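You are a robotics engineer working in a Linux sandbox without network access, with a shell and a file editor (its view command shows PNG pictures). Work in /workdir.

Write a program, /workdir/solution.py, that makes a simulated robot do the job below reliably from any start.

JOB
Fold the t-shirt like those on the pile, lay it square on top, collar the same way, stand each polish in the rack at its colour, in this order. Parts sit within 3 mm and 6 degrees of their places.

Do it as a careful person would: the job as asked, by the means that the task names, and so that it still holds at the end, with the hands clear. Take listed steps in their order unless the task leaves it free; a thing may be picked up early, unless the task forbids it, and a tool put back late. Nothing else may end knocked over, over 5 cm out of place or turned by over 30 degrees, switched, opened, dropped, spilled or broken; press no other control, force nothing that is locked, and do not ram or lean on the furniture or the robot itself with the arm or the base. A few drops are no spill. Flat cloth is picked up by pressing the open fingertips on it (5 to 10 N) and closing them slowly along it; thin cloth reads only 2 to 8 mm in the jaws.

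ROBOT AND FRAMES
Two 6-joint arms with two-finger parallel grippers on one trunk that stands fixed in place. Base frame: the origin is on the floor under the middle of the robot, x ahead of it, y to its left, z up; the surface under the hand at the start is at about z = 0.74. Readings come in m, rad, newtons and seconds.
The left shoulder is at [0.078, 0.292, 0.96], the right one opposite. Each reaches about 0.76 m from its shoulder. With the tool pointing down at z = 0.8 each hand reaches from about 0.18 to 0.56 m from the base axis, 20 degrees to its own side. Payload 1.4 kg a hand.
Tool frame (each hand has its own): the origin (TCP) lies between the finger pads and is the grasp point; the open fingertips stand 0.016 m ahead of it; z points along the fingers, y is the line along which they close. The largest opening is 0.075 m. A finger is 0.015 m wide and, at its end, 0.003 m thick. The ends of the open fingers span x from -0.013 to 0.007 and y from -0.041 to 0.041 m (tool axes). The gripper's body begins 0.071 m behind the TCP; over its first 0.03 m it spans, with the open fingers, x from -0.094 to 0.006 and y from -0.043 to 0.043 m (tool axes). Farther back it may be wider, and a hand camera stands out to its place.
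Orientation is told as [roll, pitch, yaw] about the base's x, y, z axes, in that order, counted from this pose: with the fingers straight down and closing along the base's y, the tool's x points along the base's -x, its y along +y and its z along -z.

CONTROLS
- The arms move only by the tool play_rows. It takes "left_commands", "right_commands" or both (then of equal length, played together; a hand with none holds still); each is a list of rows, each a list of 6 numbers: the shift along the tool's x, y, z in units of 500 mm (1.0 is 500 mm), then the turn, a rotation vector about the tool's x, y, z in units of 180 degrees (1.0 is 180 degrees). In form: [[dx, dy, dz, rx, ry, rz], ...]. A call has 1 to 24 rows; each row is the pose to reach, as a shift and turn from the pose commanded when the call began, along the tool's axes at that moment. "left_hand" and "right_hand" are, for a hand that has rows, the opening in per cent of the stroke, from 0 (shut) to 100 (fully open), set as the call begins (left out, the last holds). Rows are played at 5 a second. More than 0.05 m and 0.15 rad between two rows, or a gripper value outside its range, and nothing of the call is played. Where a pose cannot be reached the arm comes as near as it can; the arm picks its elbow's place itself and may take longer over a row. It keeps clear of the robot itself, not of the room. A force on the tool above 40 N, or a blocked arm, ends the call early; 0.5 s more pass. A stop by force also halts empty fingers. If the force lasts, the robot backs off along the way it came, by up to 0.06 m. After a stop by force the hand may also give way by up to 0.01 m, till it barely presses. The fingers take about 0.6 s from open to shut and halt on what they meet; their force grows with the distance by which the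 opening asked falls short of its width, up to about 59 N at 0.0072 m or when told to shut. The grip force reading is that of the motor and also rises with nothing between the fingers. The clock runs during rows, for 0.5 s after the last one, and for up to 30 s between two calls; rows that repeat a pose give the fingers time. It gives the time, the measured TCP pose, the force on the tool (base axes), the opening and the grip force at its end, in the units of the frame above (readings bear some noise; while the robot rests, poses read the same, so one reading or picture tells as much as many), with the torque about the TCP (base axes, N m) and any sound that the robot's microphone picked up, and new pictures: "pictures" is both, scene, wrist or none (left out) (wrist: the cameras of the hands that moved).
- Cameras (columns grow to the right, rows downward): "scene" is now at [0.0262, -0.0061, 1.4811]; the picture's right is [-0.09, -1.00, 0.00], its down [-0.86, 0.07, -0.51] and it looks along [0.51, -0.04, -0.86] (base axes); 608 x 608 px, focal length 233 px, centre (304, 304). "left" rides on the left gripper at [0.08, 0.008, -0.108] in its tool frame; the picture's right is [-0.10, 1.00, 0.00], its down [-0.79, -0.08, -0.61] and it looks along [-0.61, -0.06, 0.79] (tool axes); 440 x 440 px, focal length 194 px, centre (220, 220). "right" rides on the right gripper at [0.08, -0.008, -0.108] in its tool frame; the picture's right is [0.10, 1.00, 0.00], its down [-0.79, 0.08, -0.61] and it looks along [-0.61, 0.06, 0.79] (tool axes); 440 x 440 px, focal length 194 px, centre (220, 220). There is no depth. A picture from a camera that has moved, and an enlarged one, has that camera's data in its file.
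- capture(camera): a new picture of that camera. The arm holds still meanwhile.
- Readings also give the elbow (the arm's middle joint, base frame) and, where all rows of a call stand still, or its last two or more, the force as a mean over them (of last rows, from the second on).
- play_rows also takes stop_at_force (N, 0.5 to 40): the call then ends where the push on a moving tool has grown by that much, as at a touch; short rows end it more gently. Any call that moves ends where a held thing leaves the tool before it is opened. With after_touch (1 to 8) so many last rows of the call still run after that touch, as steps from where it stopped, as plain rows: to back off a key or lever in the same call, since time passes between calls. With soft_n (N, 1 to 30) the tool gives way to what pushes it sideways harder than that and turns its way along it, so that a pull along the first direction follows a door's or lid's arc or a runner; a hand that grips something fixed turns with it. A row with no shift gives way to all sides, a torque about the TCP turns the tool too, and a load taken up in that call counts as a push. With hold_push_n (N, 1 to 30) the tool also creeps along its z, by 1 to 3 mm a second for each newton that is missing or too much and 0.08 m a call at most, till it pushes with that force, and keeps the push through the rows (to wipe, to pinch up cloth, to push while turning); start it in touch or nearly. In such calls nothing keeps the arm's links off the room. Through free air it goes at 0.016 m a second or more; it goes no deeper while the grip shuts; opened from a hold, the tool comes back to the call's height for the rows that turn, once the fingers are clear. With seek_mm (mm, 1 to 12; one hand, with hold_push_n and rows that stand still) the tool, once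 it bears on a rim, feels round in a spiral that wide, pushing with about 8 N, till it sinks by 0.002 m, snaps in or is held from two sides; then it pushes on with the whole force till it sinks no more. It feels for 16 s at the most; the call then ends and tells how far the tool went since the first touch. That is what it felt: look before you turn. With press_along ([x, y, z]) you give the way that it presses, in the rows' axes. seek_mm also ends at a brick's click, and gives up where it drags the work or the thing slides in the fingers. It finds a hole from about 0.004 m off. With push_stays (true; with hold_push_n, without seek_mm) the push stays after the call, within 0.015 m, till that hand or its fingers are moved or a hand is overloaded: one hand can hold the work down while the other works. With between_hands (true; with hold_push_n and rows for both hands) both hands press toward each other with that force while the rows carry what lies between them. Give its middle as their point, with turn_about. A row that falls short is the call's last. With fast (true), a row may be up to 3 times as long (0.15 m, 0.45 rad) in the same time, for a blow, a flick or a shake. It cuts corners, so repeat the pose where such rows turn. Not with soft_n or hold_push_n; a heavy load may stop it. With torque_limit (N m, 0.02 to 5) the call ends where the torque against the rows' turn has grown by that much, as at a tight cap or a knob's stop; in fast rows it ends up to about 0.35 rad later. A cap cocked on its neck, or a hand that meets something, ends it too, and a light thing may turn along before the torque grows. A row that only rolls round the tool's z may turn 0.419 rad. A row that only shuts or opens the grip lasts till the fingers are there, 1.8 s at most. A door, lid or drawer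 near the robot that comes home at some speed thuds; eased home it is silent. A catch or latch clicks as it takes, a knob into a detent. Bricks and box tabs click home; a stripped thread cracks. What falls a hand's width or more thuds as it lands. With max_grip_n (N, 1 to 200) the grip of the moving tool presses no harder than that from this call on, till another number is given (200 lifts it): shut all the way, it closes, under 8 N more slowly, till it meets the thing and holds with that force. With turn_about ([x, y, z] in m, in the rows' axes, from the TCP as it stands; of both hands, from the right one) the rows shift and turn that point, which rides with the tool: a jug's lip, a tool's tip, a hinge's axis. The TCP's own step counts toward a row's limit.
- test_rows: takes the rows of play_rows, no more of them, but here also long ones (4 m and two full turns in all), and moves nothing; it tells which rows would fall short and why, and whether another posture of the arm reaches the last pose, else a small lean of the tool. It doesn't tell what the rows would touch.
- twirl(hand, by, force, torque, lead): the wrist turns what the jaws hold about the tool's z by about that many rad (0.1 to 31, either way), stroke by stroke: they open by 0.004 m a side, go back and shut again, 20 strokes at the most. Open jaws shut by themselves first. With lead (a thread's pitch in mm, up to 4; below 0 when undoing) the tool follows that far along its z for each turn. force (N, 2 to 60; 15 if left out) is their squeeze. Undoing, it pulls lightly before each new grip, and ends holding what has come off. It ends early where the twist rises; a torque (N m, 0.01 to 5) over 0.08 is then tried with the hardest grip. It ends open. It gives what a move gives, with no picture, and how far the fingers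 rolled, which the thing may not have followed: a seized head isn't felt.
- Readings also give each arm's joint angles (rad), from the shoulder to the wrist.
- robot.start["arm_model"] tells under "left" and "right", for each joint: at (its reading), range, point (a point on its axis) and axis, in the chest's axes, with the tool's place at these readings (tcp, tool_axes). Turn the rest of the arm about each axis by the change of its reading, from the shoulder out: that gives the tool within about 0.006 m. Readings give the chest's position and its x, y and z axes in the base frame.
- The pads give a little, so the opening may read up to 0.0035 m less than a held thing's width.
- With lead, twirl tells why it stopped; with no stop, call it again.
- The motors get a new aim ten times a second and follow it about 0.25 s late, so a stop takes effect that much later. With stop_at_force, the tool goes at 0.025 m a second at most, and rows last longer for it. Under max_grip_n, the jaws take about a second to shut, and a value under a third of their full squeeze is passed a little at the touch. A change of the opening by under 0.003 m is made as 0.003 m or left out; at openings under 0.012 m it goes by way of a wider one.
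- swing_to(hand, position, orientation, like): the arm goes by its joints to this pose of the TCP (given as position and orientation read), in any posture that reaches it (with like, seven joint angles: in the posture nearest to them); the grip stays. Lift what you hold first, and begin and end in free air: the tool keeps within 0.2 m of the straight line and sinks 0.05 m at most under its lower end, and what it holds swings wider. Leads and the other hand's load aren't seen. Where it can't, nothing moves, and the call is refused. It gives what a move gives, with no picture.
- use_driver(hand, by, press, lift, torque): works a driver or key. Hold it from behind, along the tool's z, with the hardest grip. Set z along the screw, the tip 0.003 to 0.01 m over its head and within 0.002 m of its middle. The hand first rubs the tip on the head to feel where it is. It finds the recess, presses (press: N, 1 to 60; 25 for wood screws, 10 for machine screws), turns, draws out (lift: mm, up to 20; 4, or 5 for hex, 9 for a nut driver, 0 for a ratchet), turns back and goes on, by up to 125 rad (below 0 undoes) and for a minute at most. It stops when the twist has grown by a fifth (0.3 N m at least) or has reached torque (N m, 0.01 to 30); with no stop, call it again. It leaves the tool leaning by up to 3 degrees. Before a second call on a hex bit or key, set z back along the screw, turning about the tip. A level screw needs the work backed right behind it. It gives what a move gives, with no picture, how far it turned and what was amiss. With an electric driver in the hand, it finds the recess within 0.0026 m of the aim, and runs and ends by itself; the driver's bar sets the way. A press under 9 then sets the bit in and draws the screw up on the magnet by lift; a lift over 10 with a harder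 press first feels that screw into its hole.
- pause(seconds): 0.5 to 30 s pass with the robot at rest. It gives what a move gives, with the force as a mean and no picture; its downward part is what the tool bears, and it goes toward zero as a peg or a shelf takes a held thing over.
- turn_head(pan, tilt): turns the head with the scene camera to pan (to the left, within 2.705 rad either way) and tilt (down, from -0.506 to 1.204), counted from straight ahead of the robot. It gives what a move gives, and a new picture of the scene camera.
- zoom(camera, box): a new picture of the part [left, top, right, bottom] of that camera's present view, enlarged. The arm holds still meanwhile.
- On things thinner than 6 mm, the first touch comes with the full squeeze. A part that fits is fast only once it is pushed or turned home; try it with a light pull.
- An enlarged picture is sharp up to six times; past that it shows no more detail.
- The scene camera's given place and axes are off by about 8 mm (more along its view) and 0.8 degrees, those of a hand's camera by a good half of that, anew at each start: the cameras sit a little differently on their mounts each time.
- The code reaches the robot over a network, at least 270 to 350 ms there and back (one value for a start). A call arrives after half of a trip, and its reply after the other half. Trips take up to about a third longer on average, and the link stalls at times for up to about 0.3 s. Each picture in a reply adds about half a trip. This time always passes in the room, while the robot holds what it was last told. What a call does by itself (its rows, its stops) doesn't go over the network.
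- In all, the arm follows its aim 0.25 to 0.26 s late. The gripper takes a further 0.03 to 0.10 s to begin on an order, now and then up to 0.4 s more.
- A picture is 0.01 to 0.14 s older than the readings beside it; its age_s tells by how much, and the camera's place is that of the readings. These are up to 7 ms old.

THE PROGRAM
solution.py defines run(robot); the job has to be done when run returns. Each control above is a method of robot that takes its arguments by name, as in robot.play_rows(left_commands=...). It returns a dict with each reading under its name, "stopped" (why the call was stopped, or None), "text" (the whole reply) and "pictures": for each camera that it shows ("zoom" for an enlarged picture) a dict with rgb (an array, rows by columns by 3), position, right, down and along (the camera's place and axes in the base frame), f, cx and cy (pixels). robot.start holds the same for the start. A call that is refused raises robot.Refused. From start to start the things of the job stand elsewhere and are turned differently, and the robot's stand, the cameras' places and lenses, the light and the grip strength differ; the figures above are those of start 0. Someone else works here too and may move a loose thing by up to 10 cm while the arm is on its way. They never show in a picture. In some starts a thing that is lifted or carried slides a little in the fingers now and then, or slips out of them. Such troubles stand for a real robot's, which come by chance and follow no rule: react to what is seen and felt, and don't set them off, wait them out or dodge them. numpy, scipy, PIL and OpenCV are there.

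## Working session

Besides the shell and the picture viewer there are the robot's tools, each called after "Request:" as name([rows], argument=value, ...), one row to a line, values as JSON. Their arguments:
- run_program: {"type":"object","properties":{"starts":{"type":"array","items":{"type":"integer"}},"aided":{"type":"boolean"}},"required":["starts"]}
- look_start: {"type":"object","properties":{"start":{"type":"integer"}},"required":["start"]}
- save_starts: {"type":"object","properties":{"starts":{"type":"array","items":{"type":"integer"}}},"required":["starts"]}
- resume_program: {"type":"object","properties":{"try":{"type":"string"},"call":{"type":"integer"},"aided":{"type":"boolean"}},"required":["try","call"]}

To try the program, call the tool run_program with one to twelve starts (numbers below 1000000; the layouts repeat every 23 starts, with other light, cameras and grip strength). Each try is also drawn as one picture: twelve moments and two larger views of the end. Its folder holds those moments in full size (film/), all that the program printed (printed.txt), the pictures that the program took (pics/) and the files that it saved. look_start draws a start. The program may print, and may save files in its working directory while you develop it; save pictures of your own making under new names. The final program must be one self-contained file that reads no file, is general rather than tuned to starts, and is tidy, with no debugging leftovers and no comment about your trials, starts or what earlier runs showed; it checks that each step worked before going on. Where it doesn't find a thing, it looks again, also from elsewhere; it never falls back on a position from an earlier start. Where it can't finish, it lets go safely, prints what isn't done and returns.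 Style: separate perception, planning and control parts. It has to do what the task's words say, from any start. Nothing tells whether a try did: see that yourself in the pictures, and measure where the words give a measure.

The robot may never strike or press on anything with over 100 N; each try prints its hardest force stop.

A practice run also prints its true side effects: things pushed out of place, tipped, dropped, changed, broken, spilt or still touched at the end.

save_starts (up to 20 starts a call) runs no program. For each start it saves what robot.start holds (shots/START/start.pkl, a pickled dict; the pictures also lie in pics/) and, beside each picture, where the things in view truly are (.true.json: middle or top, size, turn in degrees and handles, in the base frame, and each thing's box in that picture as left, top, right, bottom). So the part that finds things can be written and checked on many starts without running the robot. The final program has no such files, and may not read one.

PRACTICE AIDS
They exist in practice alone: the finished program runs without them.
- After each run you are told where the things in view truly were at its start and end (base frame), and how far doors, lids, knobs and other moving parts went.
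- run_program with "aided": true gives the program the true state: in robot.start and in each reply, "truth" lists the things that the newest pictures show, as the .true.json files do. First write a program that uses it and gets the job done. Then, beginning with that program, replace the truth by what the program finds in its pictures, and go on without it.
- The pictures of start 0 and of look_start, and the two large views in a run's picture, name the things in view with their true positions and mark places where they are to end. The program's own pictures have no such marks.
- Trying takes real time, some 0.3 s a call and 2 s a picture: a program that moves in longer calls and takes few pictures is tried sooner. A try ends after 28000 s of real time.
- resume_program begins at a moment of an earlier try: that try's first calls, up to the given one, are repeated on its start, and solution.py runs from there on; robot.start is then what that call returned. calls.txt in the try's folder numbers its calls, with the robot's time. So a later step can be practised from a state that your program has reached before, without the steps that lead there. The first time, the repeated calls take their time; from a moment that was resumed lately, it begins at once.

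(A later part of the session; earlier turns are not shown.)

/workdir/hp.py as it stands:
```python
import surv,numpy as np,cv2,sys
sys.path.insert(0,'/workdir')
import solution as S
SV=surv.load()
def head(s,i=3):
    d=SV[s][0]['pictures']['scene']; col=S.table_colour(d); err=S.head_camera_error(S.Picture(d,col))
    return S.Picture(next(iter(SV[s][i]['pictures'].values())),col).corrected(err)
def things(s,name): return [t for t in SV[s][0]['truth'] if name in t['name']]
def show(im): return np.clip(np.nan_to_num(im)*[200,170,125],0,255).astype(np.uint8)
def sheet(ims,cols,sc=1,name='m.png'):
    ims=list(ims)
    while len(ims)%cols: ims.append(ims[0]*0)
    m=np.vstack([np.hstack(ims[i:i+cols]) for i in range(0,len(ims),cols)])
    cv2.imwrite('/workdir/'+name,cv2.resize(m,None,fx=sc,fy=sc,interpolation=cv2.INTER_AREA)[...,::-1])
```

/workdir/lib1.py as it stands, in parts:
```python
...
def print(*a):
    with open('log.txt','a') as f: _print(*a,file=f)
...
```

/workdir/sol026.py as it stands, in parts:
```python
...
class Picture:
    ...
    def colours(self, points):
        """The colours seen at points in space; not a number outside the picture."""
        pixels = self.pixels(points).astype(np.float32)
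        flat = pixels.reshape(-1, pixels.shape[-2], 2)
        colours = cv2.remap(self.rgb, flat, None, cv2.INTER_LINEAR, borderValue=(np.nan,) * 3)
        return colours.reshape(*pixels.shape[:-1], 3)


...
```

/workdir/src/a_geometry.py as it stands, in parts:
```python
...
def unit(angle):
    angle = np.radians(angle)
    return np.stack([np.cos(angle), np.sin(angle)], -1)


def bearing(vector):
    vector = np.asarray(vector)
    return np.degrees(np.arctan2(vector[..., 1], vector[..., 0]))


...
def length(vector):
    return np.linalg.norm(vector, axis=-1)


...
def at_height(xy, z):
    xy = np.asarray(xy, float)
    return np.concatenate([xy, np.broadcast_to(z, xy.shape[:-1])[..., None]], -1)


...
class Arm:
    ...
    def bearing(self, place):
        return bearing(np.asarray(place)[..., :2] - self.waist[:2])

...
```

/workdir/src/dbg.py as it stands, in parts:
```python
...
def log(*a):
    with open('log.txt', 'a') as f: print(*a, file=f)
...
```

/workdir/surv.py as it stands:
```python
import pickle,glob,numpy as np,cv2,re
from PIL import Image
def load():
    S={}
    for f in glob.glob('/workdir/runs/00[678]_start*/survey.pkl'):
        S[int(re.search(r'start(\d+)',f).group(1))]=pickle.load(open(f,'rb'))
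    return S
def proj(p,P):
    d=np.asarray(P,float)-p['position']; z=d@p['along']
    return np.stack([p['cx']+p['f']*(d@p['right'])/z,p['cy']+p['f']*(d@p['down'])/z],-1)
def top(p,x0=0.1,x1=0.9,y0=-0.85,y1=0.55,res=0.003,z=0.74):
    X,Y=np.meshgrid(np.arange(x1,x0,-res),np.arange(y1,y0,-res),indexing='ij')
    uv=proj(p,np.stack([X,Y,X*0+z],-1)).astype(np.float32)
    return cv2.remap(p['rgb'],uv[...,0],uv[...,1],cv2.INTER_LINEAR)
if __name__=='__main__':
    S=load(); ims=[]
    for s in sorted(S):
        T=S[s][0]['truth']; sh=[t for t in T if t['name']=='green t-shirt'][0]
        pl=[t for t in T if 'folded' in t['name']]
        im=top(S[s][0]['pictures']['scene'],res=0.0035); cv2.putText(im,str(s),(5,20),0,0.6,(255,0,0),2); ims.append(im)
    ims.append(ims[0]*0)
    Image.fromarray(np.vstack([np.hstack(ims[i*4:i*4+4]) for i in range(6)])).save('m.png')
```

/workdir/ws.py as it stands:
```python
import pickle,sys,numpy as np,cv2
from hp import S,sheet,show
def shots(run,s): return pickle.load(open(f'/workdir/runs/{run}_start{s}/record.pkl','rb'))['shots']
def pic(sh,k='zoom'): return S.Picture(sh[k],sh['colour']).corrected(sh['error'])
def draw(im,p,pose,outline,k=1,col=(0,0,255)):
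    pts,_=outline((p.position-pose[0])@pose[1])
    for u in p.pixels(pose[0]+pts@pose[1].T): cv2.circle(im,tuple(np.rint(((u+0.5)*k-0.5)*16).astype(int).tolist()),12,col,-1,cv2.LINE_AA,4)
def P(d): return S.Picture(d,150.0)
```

```bash
cd /workdir; python3 fake.py 7 5 2>&1 | tail; grep -A12 Traceback /tmp/log.txt | tail -8
```

```text
  time 923
start 5
  t 0 left 1 (array([0.329, 0.287, 1.009]), array([ 0.42, -0.04,  0.16,  1.47,  1.5 , -0.01,  0.05]), np.float64(1.133))
Racker(arms, head); r.clear_the_way(); r.fill()
                                               ~~~~~~^^
  File "/workdir/solution.py", line 1597, in fill
    raise Trouble(f"only {len(self.seated)} of {len(HOLES)} polishes stand in the rack")
solution.Trouble: only 0 of 5 polishes stand in the rack

  time 961
Traceback (most recent call last):
  File "/workdir/solution.py", line 1672, in run
    r = Racker(arms, head); r.clear_the_way(); r.fill()
                                               ~~~~~~^^
  File "/workdir/solution.py", line 1597, in fill
    raise Trouble(f"only {len(self.seated)} of {len(HOLES)} polishes stand in the rack")
solution.Trouble: only 0 of 5 polishes stand in the rack
```

Request:
run_program(starts=[1019,1020,1032,1028,1017,1029,1026,1023,1018,1012], aided=true)

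```text
start 1019: the program ran to its end; ended at 311 s after 152 calls; force stops 0; side effects: none; picture: runs/030_start1019/film.png
truly, at the start (base frame, m): green t-shirt middle [0.474, -0.14, 0.742], its own corners (two of the hem, then the upper outer ends) [[0.214, 0.042, 0.742], [0.214, -0.322, 0.743], [0.601, -0.415, 0.743], [0.601, 0.134, 0.743]], the middle of its top edge [0.698, -0.14, 0.742], 100% lying open; party rack middle [0.586, 0.323, 0.75], turned -94.0 degrees; party polish middle [0.423, 0.164, 0.766], turned -18.0 degrees; party polish middle [0.482, 0.243, 0.766], turned -123.0 degrees; party polish middle [0.269, 0.148, 0.766], turned 21.0 degrees; party polish middle [0.353, 0.166, 0.766], turned -58.0 degrees; party polish middle [0.32, 0.108, 0.766], turned -174.0 degrees
truly, at the end (base frame, m): green t-shirt middle [0.474, -0.14, 0.742], its own corners (two of the hem, then the upper outer ends) [[0.214, 0.042, 0.742], [0.214, -0.322, 0.743], [0.601, -0.415, 0.743], [0.601, 0.134, 0.743]], the middle of its top edge [0.698, -0.14, 0.742], 100% lying open; party rack middle [0.561, 0.325, 0.75], turned -93.0 degrees; party polish middle [0.595, 0.373, 0.776], turned 10.0 degrees; party polish middle [0.592, 0.324, 0.776], turned -116.0 degrees; party polish middle [0.59, 0.274, 0.776], turned 97.0 degrees; party polish middle [0.542, 0.351, 0.776], turned -29.0 degrees; party polish middle [0.539, 0.301, 0.776], turned -137.0 degrees; folded green t-shirt middle [0.406, -0.563, 0.771], turned -67.0 degrees; folded green t-shirt middle [0.404, -0.559, 0.75], turned -70.0 degrees

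start 1020: the program ran to its end; ended at 301 s after 140 calls; force stops 0; side effects: none; picture: runs/030_start1020/film.png
truly, at the start (base frame, m): green t-shirt middle [0.524, -0.19, 0.742], its own corners (two of the hem, then the upper outer ends) [[0.264, -0.008, 0.742], [0.264, -0.372, 0.743], [0.651, -0.465, 0.743], [0.651, 0.084, 0.743]], the middle of its top edge [0.748, -0.19, 0.742], 100% lying open; party rack middle [0.63, 0.266, 0.75], turned 125.0 degrees; party polish middle [0.51, 0.017, 0.766], turned -118.0 degrees; party polish middle [0.456, 0.251, 0.766], turned -107.0 degrees; party polish middle [0.364, 0.285, 0.766], turned 77.0 degrees; party polish middle [0.504, 0.138, 0.766], turned -107.0 degrees; party polish middle [0.33, 0.126, 0.766], turned 34.0 degrees
truly, at the end (base frame, m): green t-shirt middle [0.524, -0.19, 0.742], its own corners (two of the hem, then the upper outer ends) [[0.264, -0.008, 0.742], [0.264, -0.372, 0.743], [0.651, -0.465, 0.743], [0.651, 0.084, 0.743]], the middle of its top edge [0.748, -0.19, 0.742], 100% lying open; party rack middle [0.611, 0.268, 0.75], turned 121.0 degrees; party polish middle [0.61, 0.21, 0.776], turned -93.0 degrees; party polish middle [0.583, 0.252, 0.776], turned -115.0 degrees; party polish middle [0.55, 0.294, 0.786], turned 89.0 degrees; party polish middle [0.641, 0.258, 0.776], turned -93.0 degrees; party polish middle [0.616, 0.3, 0.776], turned 56.0 degrees; folded green t-shirt middle [0.437, -0.62, 0.771], turned -88.0 degrees; folded green t-shirt middle [0.434, -0.615, 0.75], turned -91.0 degrees

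start 1032: the program ran to its end; ended at 277 s after 123 calls; force stops 0; side effects: none; picture: runs/030_start1032/film.png
truly, at the start (base frame, m): green t-shirt middle [0.474, -0.14, 0.742], its own corners (two of the hem, then the upper outer ends) [[0.214, 0.042, 0.742], [0.214, -0.322, 0.743], [0.601, -0.414, 0.743], [0.601, 0.134, 0.743]], the middle of its top edge [0.698, -0.14, 0.742], 100% lying open; party rack middle [0.663, 0.247, 0.75], turned -161.0 degrees; party polish middle [0.471, 0.17, 0.766], turned -73.0 degrees; party polish middle [0.527, 0.367, 0.766], turned 64.0 degrees; party polish middle [0.447, 0.334, 0.766], turned 60.0 degrees; party polish middle [0.36, 0.215, 0.766], turned 11.0 degrees; party polish middle [0.259, 0.102, 0.766], turned 85.0 degrees
truly, at the end (base frame, m): green t-shirt middle [0.474, -0.14, 0.742], its own corners (two of the hem, then the upper outer ends) [[0.214, 0.042, 0.742], [0.214, -0.322, 0.743], [0.601, -0.414, 0.743], [0.601, 0.134, 0.743]], the middle of its top edge [0.698, -0.14, 0.742], 100% lying open; party rack middle [0.638, 0.253, 0.75], turned -163.0 degrees; party polish middle [0.695, 0.238, 0.776], turned -31.0 degrees; party polish middle [0.647, 0.224, 0.776], turned 48.0 degrees; party polish middle [0.599, 0.208, 0.776], turned 46.0 degrees; party polish middle [0.656, 0.28, 0.776], turned 20.0 degrees; party polish middle [0.608, 0.265, 0.776], turned -151.0 degrees; folded green t-shirt middle [0.398, -0.537, 0.771], turned -86.0 degrees; folded green t-shirt middle [0.398, -0.531, 0.75], turned -88.0 degrees
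ad); r.clear_the_way(); r.fill()
                                               ~~~~~~^^
  File "solution.py", line 1581, in fill
    self.survey()
    ~~~~~~~~~~~^^
  File "solution.py", line 1460, in survey
    raise Trouble("the rack is not in sight")
<run_path>.Trouble: the rack is not in sight

start 1028: the program ran to its end; ended at 1300 s after 637 calls; force stops 0; side effects: none; picture: runs/030_start1028/film.png
truly, at the start (base frame, m): green t-shirt middle [0.474, -0.14, 0.742], its own corners (two of the hem, then the upper outer ends) [[0.214, 0.042, 0.742], [0.214, -0.322, 0.743], [0.601, -0.415, 0.743], [0.601, 0.134, 0.743]], the middle of its top edge [0.698, -0.14, 0.742], 100% lying open; party rack middle [0.557, 0.229, 0.75], turned -89.0 degrees; party polish middle [0.344, 0.099, 0.766], turned -64.0 degrees; party polish middle [0.629, 0.341, 0.766], turned -146.0 degrees; party polish middle [0.326, 0.246, 0.766], turned -90.0 degrees; party polish middle [0.413, 0.127, 0.766], turned -31.0 degrees; party polish middle [0.425, 0.259, 0.766], turned 57.0 degrees
truly, at the end (base frame, m): green t-shirt middle [0.474, -0.14, 0.742], its own corners (two of the hem, then the upper outer ends) [[0.214, 0.042, 0.742], [0.214, -0.322, 0.743], [0.601, -0.415, 0.743], [0.601, 0.134, 0.743]], the middle of its top edge [0.698, -0.14, 0.742], 100% lying open; party rack middle [0.476, 0.244, 0.75], turned -91.0 degrees; party polish middle [0.343, 0.378, 0.766], turned -18.0 degrees; party polish middle [0.507, 0.243, 0.776], turned -156.0 degrees; party polish middle [0.506, 0.194, 0.776], turned -78.0 degrees; party polish middle [0.415, 0.439, 0.766], turned 11.0 degrees; party polish middle [0.312, 0.307, 0.766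], turned 108.0 degrees; folded green t-shirt middle [0.393, -0.53, 0.771], turned -102.0 degrees; folded green t-shirt middle [0.391, -0.531, 0.75], turned -105.0 degrees
   r = Racker(arms, head); r.clear_the_way(); r.fill()
                                               ~~~~~~^^
  File "solution.py", line 1597, in fill
    raise Trouble(f"only {len(self.seated)} of {len(HOLES)} polishes stand in the rack")
<run_path>.Trouble: only 2 of 5 polishes stand in the rack

start 1017: the program ran to its end; ended at 282 s after 125 calls; force stops 0; side effects: none; picture: runs/030_start1017/film.png
truly, at the start (base frame, m): green t-shirt middle [0.474, -0.14, 0.742], its own corners (two of the hem, then the upper outer ends) [[0.214, 0.042, 0.742], [0.214, -0.322, 0.743], [0.601, -0.415, 0.743], [0.601, 0.134, 0.743]], the middle of its top edge [0.698, -0.14, 0.742], 100% lying open; party rack middle [0.706, 0.308, 0.75], turned 113.0 degrees; party polish middle [0.354, 0.146, 0.766], turned -64.0 degrees; party polish middle [0.568, 0.283, 0.766], turned 169.0 degrees; party polish middle [0.23, 0.141, 0.766], turned 128.0 degrees; party polish middle [0.492, 0.351, 0.766], turned 132.0 degrees; party polish middle [0.48, 0.203, 0.766], turned 23.0 degrees
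truly, at the end (base frame, m): green t-shirt middle [0.474, -0.14, 0.742], its own corners (two of the hem, then the upper outer ends) [[0.214, 0.042, 0.742], [0.214, -0.322, 0.743], [0.601, -0.415, 0.743], [0.601, 0.134, 0.743]], the middle of its top edge [0.698, -0.14, 0.742], 100% lying open; party rack middle [0.681, 0.312, 0.75], turned 114.0 degrees; party polish middle [0.673, 0.254, 0.776], turned -26.0 degrees; party polish middle [0.653, 0.3, 0.776], turned 173.0 degrees; party polish middle [0.632, 0.346, 0.776], turned -121.0 degrees; party polish middle [0.711, 0.298, 0.776], turned 106.0 degrees; party polish middle [0.69, 0.344, 0.776], turned 59.0 degrees; folded green t-shirt middle [0.455, -0.578, 0.771], turned -119.0 degrees; folded green t-shirt middle [0.455, -0.569, 0.75], turned -122.0 degrees

start 1029: the program ran to its end; ended at 271 s after 123 calls; force stops 0; side effects: none; picture: runs/030_start1029/film.png
truly, at the start (base frame, m): green t-shirt middle [0.524, -0.14, 0.742], its own corners (two of the hem, then the upper outer ends) [[0.264, 0.042, 0.742], [0.264, -0.322, 0.743], [0.651, -0.415, 0.743], [0.651, 0.134, 0.743]], the middle of its top edge [0.748, -0.14, 0.742], 100% lying open; party rack middle [0.685, 0.256, 0.75], turned -33.0 degrees; party polish middle [0.505, 0.189, 0.766], turned -81.0 degrees; party polish middle [0.549, 0.368, 0.766], turned 97.0 degrees; party polish middle [0.469, 0.283, 0.766], turned 82.0 degrees; party polish middle [0.448, 0.129, 0.766], turned 153.0 degrees; party polish middle [0.482, 0.07, 0.766], turned -108.0 degrees
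truly, at the end (base frame, m): green t-shirt middle [0.524, -0.14, 0.742], its own corners (two of the hem, then the upper outer ends) [[0.264, 0.042, 0.742], [0.264, -0.322, 0.743], [0.651, -0.415, 0.743], [0.651, 0.134, 0.743]], the middle of its top edge [0.748, -0.14, 0.742], 100% lying open; party rack middle [0.663, 0.259, 0.75], turned -32.0 degrees; party polish middle [0.637, 0.312, 0.776], turned -67.0 degrees; party polish middle [0.68, 0.285, 0.776], turned 84.0 degrees; party polish middle [0.722, 0.259, 0.776], turned 82.0 degrees; party polish middle [0.631, 0.254, 0.776], turned 172.0 degrees; party polish middle [0.673, 0.228, 0.776], turned -85.0 degrees; folded green t-shirt middle [0.48, -0.57, 0.771], turned -88.0 degrees; folded green t-shirt middle [0.478, -0.566, 0.75], turned -90.0 degrees

start 1026: the program ran to its end; ended at 268 s after 123 calls; force stops 0; side effects: none; picture: runs/030_start1026/film.png
truly, at the start (base frame, m): green t-shirt middle [0.524, -0.14, 0.742], its own corners (two of the hem, then the upper outer ends) [[0.264, 0.042, 0.742], [0.264, -0.322, 0.743], [0.651, -0.415, 0.743], [0.651, 0.134, 0.743]], the middle of its top edge [0.748, -0.14, 0.742], 100% lying open; party rack middle [0.691, 0.243, 0.75], turned 53.0 degrees; party polish middle [0.53, 0.161, 0.766], turned -1.0 degrees; party polish middle [0.564, 0.279, 0.766], turned 105.0 degrees; party polish middle [0.503, 0.3, 0.766], turned 22.0 degrees; party polish middle [0.465, 0.142, 0.766], turned -83.0 degrees; party polish middle [0.509, 0.206, 0.766], turned -62.0 degrees
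truly, at the end (base frame, m): green t-shirt middle [0.524, -0.14, 0.742], its own corners (two of the hem, then the upper outer ends) [[0.264, 0.042, 0.742], [0.264, -0.322, 0.743], [0.651, -0.415, 0.743], [0.651, 0.134, 0.743]], the middle of its top edge [0.748, -0.14, 0.742], 100% lying open; party rack middle [0.666, 0.245, 0.75], turned 53.0 degrees; party polish middle [0.61, 0.224, 0.776], turned 19.0 degrees; party polish middle [0.641, 0.264, 0.776], turned 101.0 degrees; party polish middle [0.671, 0.304, 0.776], turned 10.0 degrees; party polish middle [0.668, 0.212, 0.776], turned -57.0 degrees; party polish middle [0.698, 0.253, 0.776], turned -46.0 degrees; folded green t-shirt middle [0.508, -0.562, 0.771], turned -100.0 degrees; folded green t-shirt middle [0.506, -0.565, 0.75], turned -102.0 degrees
ad); r.clear_the_way(); r.fill()
                                               ~~~~~~^^
  File "solution.py", line 1581, in fill
    self.survey()
    ~~~~~~~~~~~^^
  File "solution.py", line 1460, in survey
    raise Trouble("the rack is not in sight")
<run_path>.Trouble: the rack is not in sight

start 1023: the program ran to its end; ended at 304 s after 141 calls; force stops 0; side effects: none; picture: runs/030_start1023/film.png
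truly, at the start (base frame, m): green t-shirt middle [0.474, -0.14, 0.742], its own corners (two of the hem, then the upper outer ends) [[0.214, 0.042, 0.742], [0.214, -0.322, 0.743], [0.601, -0.415, 0.743], [0.601, 0.134, 0.743]], the middle of its top edge [0.698, -0.14, 0.742], 100% lying open; party rack middle [0.578, 0.295, 0.75], turned -33.0 degrees; party polish middle [0.42, 0.113, 0.766], turned -82.0 degrees; party polish middle [0.444, 0.299, 0.766], turned -147.0 degrees; party polish middle [0.265, 0.218, 0.766], turned 102.0 degrees; party polish middle [0.353, 0.131, 0.766], turned -52.0 degrees; party polish middle [0.225, 0.142, 0.766], turned -95.0 degrees
truly, at the end (base frame, m): green t-shirt middle [0.474, -0.14, 0.742], its own corners (two of the hem, then the upper outer ends) [[0.214, 0.042, 0.742], [0.214, -0.322, 0.743], [0.601, -0.415, 0.743], [0.601, 0.134, 0.743]], the middle of its top edge [0.698, -0.14, 0.742], 100% lying open; party rack middle [0.559, 0.298, 0.75], turned -30.0 degrees; party polish middle [0.532, 0.35, 0.776], turned -49.0 degrees; party polish middle [0.575, 0.325, 0.776], turned -145.0 degrees; party polish middle [0.618, 0.299, 0.776], turned 177.0 degrees; party polish middle [0.527, 0.292, 0.776], turned -22.0 degrees; party polish middle [0.57, 0.267, 0.776], turned -4.0 degrees; folded green t-shirt middle [0.482, -0.574, 0.771], turned -59.0 degrees; folded green t-shirt middle [0.477, -0.572, 0.75], turned -62.0 degrees

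start 1018: the program ran to its end; ended at 513 s after 247 calls; force stops 3, the hardest at 40 N; side effects: none; picture: runs/030_start1018/film.png
truly, at the start (base frame, m): green t-shirt middle [0.474, -0.14, 0.742], its own corners (two of the hem, then the upper outer ends) [[0.214, 0.042, 0.742], [0.214, -0.322, 0.743], [0.601, -0.414, 0.743], [0.601, 0.134, 0.743]], the middle of its top edge [0.698, -0.14, 0.742], 100% lying open; party rack middle [0.658, 0.251, 0.75], turned -2.0 degrees; party polish middle [0.483, 0.172, 0.766], turned 52.0 degrees; party polish middle [0.375, 0.39, 0.766], turned -83.0 degrees; party polish middle [0.322, 0.253, 0.766], turned 37.0 degrees; party polish middle [0.446, 0.102, 0.766], turned 98.0 degrees; party polish middle [0.302, 0.154, 0.766], turned -87.0 degrees
truly, at the end (base frame, m): green t-shirt middle [0.474, -0.14, 0.742], its own corners (two of the hem, then the upper outer ends) [[0.214, 0.042, 0.742], [0.214, -0.322, 0.743], [0.601, -0.414, 0.743], [0.601, 0.134, 0.743]], the middle of its top edge [0.698, -0.14, 0.742], 100% lying open; party rack middle [0.655, 0.251, 0.75], turned 0.0 degrees; party polish middle [0.273, 0.342, 0.752], turned 93.0 degrees; party polish middle [0.375, 0.39, 0.766], turned -83.0 degrees; party polish middle [0.705, 0.282, 0.776], turned 99.0 degrees; party polish middle [0.483, 0.421, 0.766], turned 142.0 degrees; party polish middle [0.454, 0.279, 0.766], turned -59.0 degrees; folded green t-shirt middle [0.401, -0.562, 0.771], turned -108.0 degrees; folded green t-shirt middle [0.399, -0.558, 0.75], turned -110.0 degrees
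   r = Racker(arms, head); r.clear_the_way(); r.fill()
                                               ~~~~~~^^
  File "solution.py", line 1597, in fill
    raise Trouble(f"only {len(self.seated)} of {len(HOLES)} polishes stand in the rack")
<run_path>.Trouble: only 1 of 5 polishes stand in the rack

start 1012: the program ran to its end; ended at 405 s after 187 calls; force stops 0; side effects: none; picture: runs/030_start1012/film.png
truly, at the start (base frame, m): green t-shirt middle [0.524, -0.14, 0.742], its own corners (two of the hem, then the upper outer ends) [[0.264, 0.042, 0.742], [0.264, -0.322, 0.743], [0.651, -0.415, 0.743], [0.651, 0.134, 0.743]], the middle of its top edge [0.748, -0.14, 0.742], 100% lying open; party rack middle [0.665, 0.279, 0.75], turned -38.0 degrees; party polish middle [0.597, 0.154, 0.766], turned -81.0 degrees; party polish middle [0.514, 0.343, 0.766], turned 145.0 degrees; party polish middle [0.514, 0.15, 0.766], turned -52.0 degrees; party polish middle [0.415, 0.123, 0.766], turned -143.0 degrees; party polish middle [0.452, 0.228, 0.766], turned 179.0 degrees
truly, at the end (base frame, m): green t-shirt middle [0.524, -0.14, 0.742], its own corners (two of the hem, then the upper outer ends) [[0.264, 0.042, 0.742], [0.264, -0.322, 0.743], [0.651, -0.415, 0.743], [0.651, 0.134, 0.743]], the middle of its top edge [0.748, -0.14, 0.742], 100% lying open; party rack middle [0.652, 0.28, 0.75], turned -35.0 degrees; party polish middle [0.629, 0.334, 0.776], turned -62.0 degrees; party polish middle [0.67, 0.305, 0.776], turned 143.0 degrees; party polish middle [0.712, 0.276, 0.776], turned -34.0 degrees; party polish middle [0.62, 0.278, 0.776], turned -120.0 degrees; party polish middle [0.66, 0.248, 0.776], turned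 -174.0 degrees; folded green t-shirt middle [0.472, -0.57, 0.771], turned -85.0 degrees; folded green t-shirt middle [0.473, -0.563, 0.75], turned -87.0 degrees
```

```bash
cd /workdir; cat runs/030_*/log.txt | grep -c "^TRY.*IN"; cat runs/030_*/log.txt | grep -c "^TRY.*RIM"; grep -h TEXT runs/030_*/log.txt | cut -c1-220; for s in 1028 1018; do echo == $s; grep -E "^(TRY|SIGHT|MOVE|SURVEY|ASIDE|PRE|SET|HELD)" runs/030_start$s/log.txt | sed -E 's/np.float64|array//g; s/Move\(cost=[^,]*, //; s/\.[0-9]{6,}//g' | cut -c1-200 | head -44; done; grep -h SURVEY runs/030_*/log.txt | awk '{printf "%.2f ",$3}'
```

```text
43
71
    TEXT ['stopped (left hand): the force on the tool passed its limit at 40 N (the readings are from after the stop); the commanded pose is now the measured one']
== 1028
SURVEY F(0.5612,0.2336,-89.2) 0 set() {0: ([0.328, 0.252, 0.74 ]), 1: ([0.636, 0.348, 0.74 ]), 2: ([0.346, 0.102, 0.74 ]), 3: ([0.426, 0.264, 0.74 ]), 4: ([0.416, 0.13 , 0.74 ])}
ASIDE 2 lean=(14.0), pick=(-35), put=(12), goal=([0.34, 0.36, 0.74]))
PRE 2 1 [-1.9  0.   3.4] 0.89
HELD 0.81 moved [-1.7  3.9  2. ] tilt [ 1. -1.]
SET [-0.1  0.6  4.5]
SURVEY F(0.5612,0.2336,-89.2) 0 set() {0: ([0.328, 0.252, 0.74 ]), 1: ([0.636, 0.348, 0.74 ]), 2: ([0.346, 0.364, 0.74 ]), 3: ([0.426, 0.264, 0.74 ]), 4: ([0.416, 0.13 , 0.74 ])}
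ASIDE 4 lean=(14.0), pick=(-26), put=(21), goal=([0.42, 0.44, 0.74]))
PRE 4 1 [-4.2  0.9  7.6] 0.87
HELD 0.82 moved [-0.9  4.4 -2.2] tilt [-0.2 -1.5]
SET [-0.2  2.2  4.8]
SURVEY F(0.5613,0.2336,-89.2) 0 set() {0: ([0.328, 0.252, 0.74 ]), 1: ([0.636, 0.348, 0.74 ]), 2: ([0.346, 0.364, 0.74 ]), 3: ([0.426, 0.264, 0.74 ]), 4: ([0.426, 0.446, 0.74 ])}
SURVEY F(0.5612,0.2336,-89.2) 0 set() {0: ([0.328, 0.252, 0.74 ]), 1: ([0.636, 0.348, 0.74 ]), 2: ([0.346, 0.364, 0.74 ]), 3: ([0.426, 0.264, 0.74 ]), 4: ([0.426, 0.446, 0.74 ])}
MOVE 0 lean=(20.0), pick=(-10), put=(-12), goal=([0.594 , 0.1841, 0.75  ]))
PRE 0 1 [-3.7 -2.3  3.1] 0.66
HELD 0.75 moved [0.5 4.7 0.9] tilt [ 0.2 -1.8]
SIGHT 0 rack [-6.8 -1.7  3.9] 0.89
TRY 4 lean 20.0 [-9.  -1.1 -8.3] IN
SURVEY F(0.5555,0.2352,-92.6) 0 {np.int64(0)} {0: ([0.585, 0.184, 0.75 ]), 1: ([0.636, 0.348, 0.74 ]), 2: ([0.346, 0.364, 0.74 ]), 3: ([0.426, 0.264, 0.74 ]), 4: ([0.426, 0.446, 0.74 ])}
MOVE 1 lean=(26.0), pick=(4), put=(-7), goal=([0.5874, 0.2337, 0.75  ]))
PRE 1 1 [-1.3 -3.4 -0.3] 0.59
HELD 0.65 moved [-3.4  5.   8.9] tilt [-2.8 -0.7]
SIGHT 1 rack [-7.1 -1.5  3.1] 0.86
TRY 4 lean 26.0 [2.1 0.4 4. ] RIM
HELD 0.54 moved [-1.9  0.3  0.8] tilt [ 2.9 -1.3]
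SIGHT 1 rack [0.1 0.4 0.9] 0.9
TRY 4 lean 26.0 [-5.3  0.2 -5.4] IN
SURVEY F(0.5480,0.2362,-92.0) 0 {np.int64(0), np.int64(1)} {0: ([0.578, 0.185, 0.75 ]), 1: ([0.58 , 0.235, 0.75 ]), 2: ([0.346, 0.364, 0.74 ]), 3: ([0.426, 0.264, 0.74 ]), 4: ([0.426, 0.446, 0.74 ])}
MOVE 2 lean=(14.0), pick=(12), put=(-1), goal=([0.5817, 0.2851, 0.75  ]))
PRE 2 1 [-3.7 -3.2 10.1] 0.95
HELD 0.53 moved [-6.9  3.3 12.6] tilt [-4.8 -4.8]
SIGHT 2 rack [-7.  -1.8  4.2] 0.84
TRY 4 lean 14.0 [ 4.1  0.7 16.6] RIM
HELD 0.56 moved [ 0.8  0.5 -1.8] tilt [ 0.7 -3.9]
SIGHT 2 rack [ 0.7  0.  -0.1] 0.79
TRY 4 lean 14.0 [ 9.8 -1.7 14.9] RIM
HELD 0.56 moved [ 0.6 -0.1 -0.2] tilt [-2.9  0.7]
SIGHT 2 rack [-0.1  0.8 -0.2] 0.81
TRY 4 lean 14.0 [ 3.1  1.  15. ] RIM
HELD 0.65 moved [-1.2  0.4  1.8] tilt [-2.6  1.2]
SIGHT 2 rack [2.4 1.1 0.3] 0.81
TRY 4 lean 14.0 [25.  -3.6 26.2] RIM
HELD 0.66 moved [-0.2 -0.1  0.8] tilt [-3.4  1.3]
SIGHT 2 rack [ 1.3 -0.5  0.5] 0.82
TRY 4 lean 14.0 [27.1  1.  28.9] RIM
== 1018
SURVEY F(0.6610,0.2537,-2.1) 0 set() {0: ([0.322, 0.256, 0.74 ]), 1: ([0.376, 0.396, 0.74 ]), 2: ([0.486, 0.176, 0.74 ]), 3: ([0.304, 0.158, 0.74 ]), 4: ([0.448, 0.104, 0.74 ])}
ASIDE 3 lean=(14.0), pick=(-31), put=(-0), goal=([0.41, 0.3 , 0.74]))
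PRE 3 1 [-3.1 -0.9  2. ] 0.76
HELD 0.87 moved [ 1.   3.2 -1. ] tilt [-0.  -0.4]
SET [-2.4 -0.8 -1.8]
SURVEY F(0.6609,0.2537,-2.1) 0 set() {0: ([0.322, 0.258, 0.74 ]), 1: ([0.376, 0.396, 0.74 ]), 2: ([0.486, 0.176, 0.74 ]), 3: ([0.412, 0.298, 0.74 ]), 4: ([0.448, 0.104, 0.74 ])}
ASIDE 4 lean=(14.0), pick=(-27), put=(17), goal=([0.48, 0.43, 0.74]))
PRE 4 1 [-2.8  1.4 -0.3] 0.82
HELD 0.91 moved [-1.4  1.8 -0.1] tilt [-0.3 -0.3]
SET [-2.1 -1.2 -1. ]
SURVEY F(0.6609,0.2537,-2.1) 0 set() {0: ([0.322, 0.258, 0.74 ]), 1: ([0.376, 0.396, 0.74 ]), 2: ([0.486, 0.176, 0.74 ]), 3: ([0.412, 0.298, 0.74 ]), 4: ([0.484, 0.426, 0.74 ])}
ASIDE 2 lean=(14.0), pick=(-16), put=(28), goal=([0.31, 0.34, 0.74]))
PRE 2 1 [-4.  -0.1  6.7] 0.84
HELD 0.72 moved [0.7 1.  0.9] tilt [-2.   5.2]
SET [ 0.8 -0.5  6.7]
SURVEY F(0.6610,0.2537,-2.2) 0 set() {0: ([0.322, 0.258, 0.74 ]), 1: ([0.376, 0.396, 0.74 ]), 2: ([0.314, 0.338, 0.74 ]), 3: ([0.412, 0.298, 0.74 ]), 4: ([0.484, 0.426, 0.74 ])}
SURVEY F(0.6610,0.2537,-2.1) 0 set() {0: ([0.322, 0.256, 0.74 ]), 1: ([0.376, 0.396, 0.74 ]), 2: ([0.314, 0.336, 0.74 ]), 3: ([0.412, 0.298, 0.74 ]), 4: ([0.484, 0.426, 0.74 ])}
MOVE 0 lean=(42.0), pick=(-60), put=(-1), goal=([0.7121, 0.2838, 0.75  ]))
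PRE 0 1 [-1.5  4.4  0.8] 0.67
HELD 0.84 moved [-0.7  3.   0.2] tilt [ 0.8 -0.5]
SIGHT 0 rack [-5.4  1.6 -1.5] 0.87
TRY 4 lean 42.0 [-7.5  0.7 -9.9] IN
SURVEY F(0.6567,0.2542,-0.4) 0 {np.int64(0)} {0: ([0.707, 0.286, 0.75 ]), 1: ([0.376, 0.396, 0.74 ]), 2: ([0.314, 0.336, 0.74 ]), 3: ([0.412, 0.298, 0.74 ]), 4: ([0.484, 0.426, 0.74 ])}
MOVE 3 lean=(36.0), pick=(-0), put=(-6), goal=([0.6815, 0.2338, 0.75  ]))
PRE 3 0 [1.9 1.  1.4] 0.66
HELD 0.55 moved [-7.8  2.9  9.1] tilt [-1.4  2.3]
SIGHT 3 rack [-4.8  1.4 -0.9] 0.79
TRY 4 lean 36.0 [3.6 0.1 8.2] RIM
HELD 0.52 moved [-0.2 -0.3  0.6] tilt [-2.4  0.9]
SIGHT 3 rack [ 1.2  0.4 -0. ] 0.84
TRY 4 lean 36.0 [ 5.1 -0.4 12. ] RIM
HELD 0.56 moved [ 1.   0.2 -0.2] tilt [-3.1  0.8]
SIGHT 3 rack [ 6.9 -1.   0.5] 0.82
TRY 4 lean 36.0 [12.   0.3  7.9] RIM
HELD 0.62 moved [ 0.4 -0.3 -0.1] tilt [-6.7 -0.5]
SIGHT 3 rack [1.3 0.2 1. ] 0.84
TRY 4 lean 36.0 [ 0.3 -0.2  7. ] RIM
HELD 0.69 moved [-5.   1.1 -0.6] tilt [1.7 0.8]
SIGHT 3 rack [ 1.1 -0.3 -0.3] 0.85
TRY 4 lean 36.0 [14.7 -0.2 28.5] RIM
SURVEY F(0.6579,0.2542,0.4) 0 {np.int64(0)} {0: ([0.708, 0.287, 0.75 ]), 1: ([0.376, 0.396, 0.74 ]), 2: ([0.314, 0.336, 0.74 ]), 4: ([0.484, 0.426, 0.74 ])}
HELD 0.47 moved [-6.4  2.1  6.7] tilt [-6.3  2.8]
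SET [22.8 -3.4  7.9]
SURVEY F(0.6579,0.2543,0.5) 0 {np.int64(0)} {0: ([0.708, 0.287, 0.75 ]), 1: ([0.376, 0.396, 0.74 ]), 2: ([0.314, 0.336, 0.74 ]), 3: ([0.456, 0.284, 0.74 ]), 4: ([0.484, 0.426, 0.74 ])}
0.84 0.84 0.84 0.84 0.83 0.84 0.84 0.82 0.82 0.73 0.68 0.59 0.75 0.76 0.76 0.77 0.72 0.68 0.61 0.59 0.66 0.82 0.82 0.82 0.82 0.82 0.79 0.80 0.80 0.80 0.79 0.80 0.80 0.80 0.80 0.80 0.80 0.79 0.80 0.80 0.79 0.80 0.79 0.80 0.84 0.84 0.84 0.84 0.83 0.84 0.82 0.80 0.78 0.73 0.68 0.78 0.78 0.78 0.77 0.79 0.74 0.71 0.66 0.66 0.66 0.83 0.83 0.83 0.83 0.83 0.80 0.80 0.75 0.70 0.62 0.78 0.79 0.79 0.79 0.75 0.69 0.65 0.56 0.83 0.82 0.82 0.83 0.82 0.79 0.80 0.80 0.79 0.79 0.80 0.79 0.79 0.79 0.79 0.79 0.79 0.80 0.81 0.80 0.80 0.79 0.80 0.80 0.79 0.79 0.79 0.80 0.80 0.80 0.84 0.85 0.84 0.85 0.80 0.82 0.73 0.70 0.60 0.78 0.77 0.78 0.78 0.74 0.62 0.57 0.47 
```

```bash
cd /workdir; cat > t20.py <<'E'
import pickle,sys,numpy as np,cv2,glob,re,time
from hp import S,sheet,show
from ws import *
np.set_printoptions(precision=1,suppress=True,linewidth=200)
ims=[]
for s,idx in ((1028,[7,10,11,14]),(1018,[9,10,13]),(1012,None),(1020,None)):
    sh=shots('030',s); hov=[i for i,d in enumerate(sh) if d['tag']=='hover']
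    if idx is None:
        L=[l for l in open(f'runs/030_start{s}/log.txt') if l.startswith('HELD')]; sc=[float(l.split()[1]) for l in L]; idx=[hov[k] for k in np.argsort(sc)[:3 if s==1012 else 2]]
    for i in idx:
        d=sh[i]
        if d['tag']!='hover': i+=1; d=sh[i]
        p=P(d['close']); im=cv2.resize(show(p.rgb),(300,300),interpolation=cv2.INTER_AREA); draw(im,p,d['bottle'],S.bottle_outline,300/p.rgb.shape[0],(255,0,0)); im=im[::-1,::-1].copy()
        cv2.putText(im,f'{s} {i}',(5,20),0,0.6,(255,255,0),2); ims.append(im)
        print(s,i,1000*(d['bottle'][0]-d['hand'][0])@d['hand'][1])
sheet(ims,4,1)
E
python3 t20.py; grep -E "^(TRY|SIGHT|MOVE|SURVEY|ASIDE|PRE|SET|HELD)" runs/030_start1020/log.txt | sed -E 's/np.float64|array|np.int64//g; s/Move\(cost=[^,]*, //; s/\.[0-9]{6,}//g' | cut -c1-200 | tail -24
```

```text
1028 7 [19.4  4.  21.4]
1028 10 [13.7  3.1 18.1]
1028 11 [13.3  3.8 20. ]
1028 14 [13.6  3.7 17.5]
1018 9 [26.4  2.2 14.2]
1018 10 [26.1  1.9 13.6]
1018 13 [29.6  2.6 12.3]
1012 3 [ 9.1  0.5 34.8]
1012 11 [36.8  1.1 15.1]
1012 12 [36.9  1.1 14.8]
1020 15 [ 8.4  1.1 33.5]
1020 1 [12.2  1.3 30.3]
MOVE 2 lean=(26.0), pick=(16), put=(-9), goal=([0.6255, 0.2104, 0.75  ]))
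PRE 2 1 [0.7 5.7 0.6] 0.94
HELD 0.96 moved [0.2 1.7 0.1] tilt [0.1 0.2]
SIGHT 2 rack [ 1.7  3.6 -0.7] 0.8
TRY 4 lean 26.0 [-8.6 -0.4 -9.4] IN
SURVEY F(0.6195,0.2706,120.6) 0 {(2), (4)} {0: ([0.362, 0.288, 0.74 ]), 1: ([0.456, 0.254, 0.74 ]), 2: ([0.617, 0.211, 0.75 ]), 3: ([0.314, 0.372, 0.74 ]), 4: ([0.65 , 0.259, 0.75 ])}
MOVE 3 lean=(24.0), pick=(34), put=(9), goal=([0.6242, 0.3024, 0.75  ]))
PRE 3 1 [2.4 8.8 0.4] 0.88
HELD 0.99 moved [-1.4  1.2  0.2] tilt [-0.1 -0.3]
SIGHT 3 rack [ 0.5  6.2 -0.8] 0.71
TRY 4 lean 24.0 [-6.5  2.  -8.6] IN
SURVEY F(0.6157,0.2709,123.0) 0 {(2), (3), (4)} {0: ([0.362, 0.288, 0.74 ]), 1: ([0.456, 0.254, 0.74 ]), 2: ([0.616, 0.212, 0.75 ]), 3: ([0.619, 0.303, 0.75 ]), 4: ([0.646, 0.261, 0.75 ])}
MOVE 1 lean=(18.0), pick=(-7), put=(-15), goal=([0.5888, 0.2535, 0.75  ]))
PRE 1 1 [ 3.4  3.7 -1.8] 0.76
HELD 0.92 moved [-1.8  2.6  1.4] tilt [-0.4  0.5]
SIGHT 1 rack [-0.2  4.3 -0.1] 0.72
TRY 4 lean 18.0 [-4.7 -0.2 -6.7] IN
SURVEY F(0.6136,0.2724,122.0) 0 {(1), (2), (3), (4)} {0: ([0.364, 0.288, 0.74 ]), 1: ([0.586, 0.255, 0.75 ]), 2: ([0.613, 0.213, 0.75 ]), 3: ([0.618, 0.304, 0.75 ]), 4: ([0.644, 0.262, 0.75 ])}
MOVE 0 lean=(14.0), pick=(-3), put=(9), goal=([0.56  , 0.2979, 0.75  ]))
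PRE 0 1 [0.9 3.3 0.1] 0.73
HELD 0.81 moved [ 0.  -0.1 -0.7] tilt [-1.1  1.2]
SIGHT 0 rack [-4.7  6.4  2.8] 0.58
TRY 4 lean 14.0 [-6.4  1.2 -4.7] IN
SURVEY F(0.6278,0.2777,121.1) 0 {(0), (1), (2), (3), (4)} {0: ([0.575, 0.304, 0.75 ]), 1: ([0.6  , 0.261, 0.75 ]), 2: ([0.626, 0.218, 0.75 ]), 3: ([0.632, 0.31 , 0.75 ]), 4: ([0.658, 0.267, 0.75 ])}
```

View /workdir/m.png

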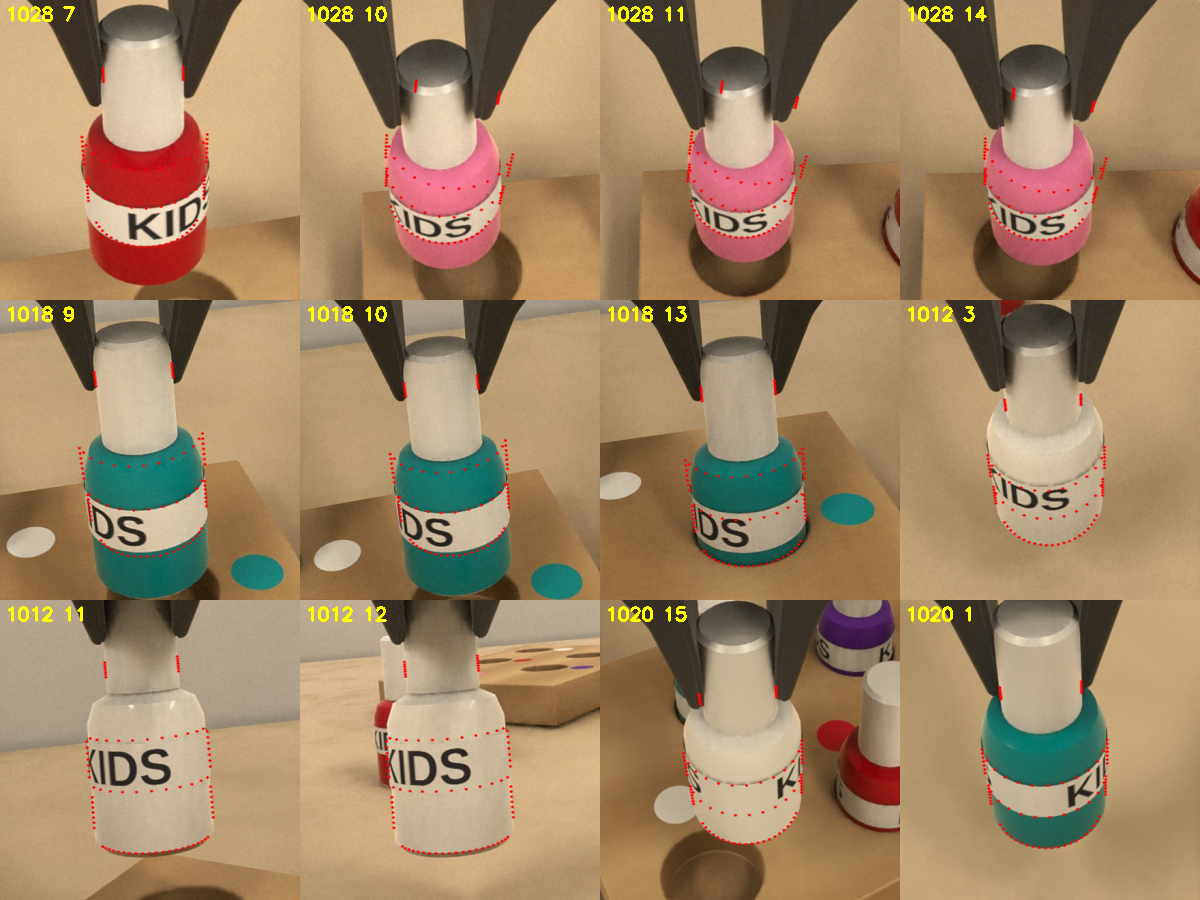

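```bash
cd /workdir; cat > t21.py <<'E'
import pickle,sys,numpy as np,cv2,glob,re,time
from hp import S,sheet,show
from ws import *
np.set_printoptions(precision=1,suppress=True,linewidth=200)
ims=[]
for s in (1019,1020,1017,1029,1026):
    sh=shots('030',s); hov=[i for i,d in enumerate(sh) if d['tag']=='hover']
    L=[float(l.split()[1]) for l in open(f'runs/030_start{s}/log.txt') if l.startswith('HELD')]
    for k in np.argsort(L)[-2:]:
        d=sh[hov[k]]; p=P(d['close']); b=d['bottle']; v=(p.position-b[0])@b[1]; fa=S.bearing(v)
        zs=np.arange(0.02,0.06,0.0001); out=[]
        for r,off in ((0.0075,0),(0.0075,180)):
            pts=S.at_height(r*S.unit(fa+off+np.linspace(-15,15,7))[:,None]+0*zs[:,None],zs+0*np.zeros((7,1)))
            c=np.nanmean(p.colours(b[0]+pts@b[1].T),0); g=S.length(S.ndimage.gaussian_filter1d(np.nan_to_num(c),2,axis=0,order=1))
            pk=[i for i in range(3,len(g)-3) if g[i]==g[i-3:i+4].max() and g[i]>0.015]; out.append(1000*zs[pk])
        print(s,L[k],round(np.degrees(np.arctan2(v[2],S.length(v[:2])))),*out)
E
python3 t21.py 2>&1 | grep -v -i warn
```

```text
  c=np.nanmean(p.colours(b[0]+pts@b[1].T),0); g=S.length(S.ndimage.gaussian_filter1d(np.nan_to_num(c),2,axis=0,order=1))
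1019 0.91 52 [24.4 29.8 50.6 52.6 54.4 55.1 56.3] [37.5 39.8 41.7 42.7 43.7 45.2 49.1]
1019 0.93 53 [24.4 29.8 50.6 52.6 54.6] [39.6 51.  52.5]
1020 0.96 43 [30.  50.9 52.5 53.5 55.  56.6] [44.4 45.5 47.3 49.2]
1020 0.99 44 [25.5 29.9 50.8 52.5 53.4 56. ] [42.1 43.9 44.9 48.1]
1017 0.91 21 [27.7 30.1 49.4] [24.6 27.4 48.9]
1017 0.96 34 [26.6 30.  51.1] [22.3 22.9 46.5]
1029 0.93 53 [29.8 50.8 52.8 54.5 55.6] [37.  39.2 41.3 42.6 50.9 51.8]
1029 0.95 34 [30.1 51.4] [23.1 47.1]
1026 0.94 33 [30.1 51.5] [23.5 47.5]
1026 1.0 22 [30.2 49. ] [27.1 48. ]
```

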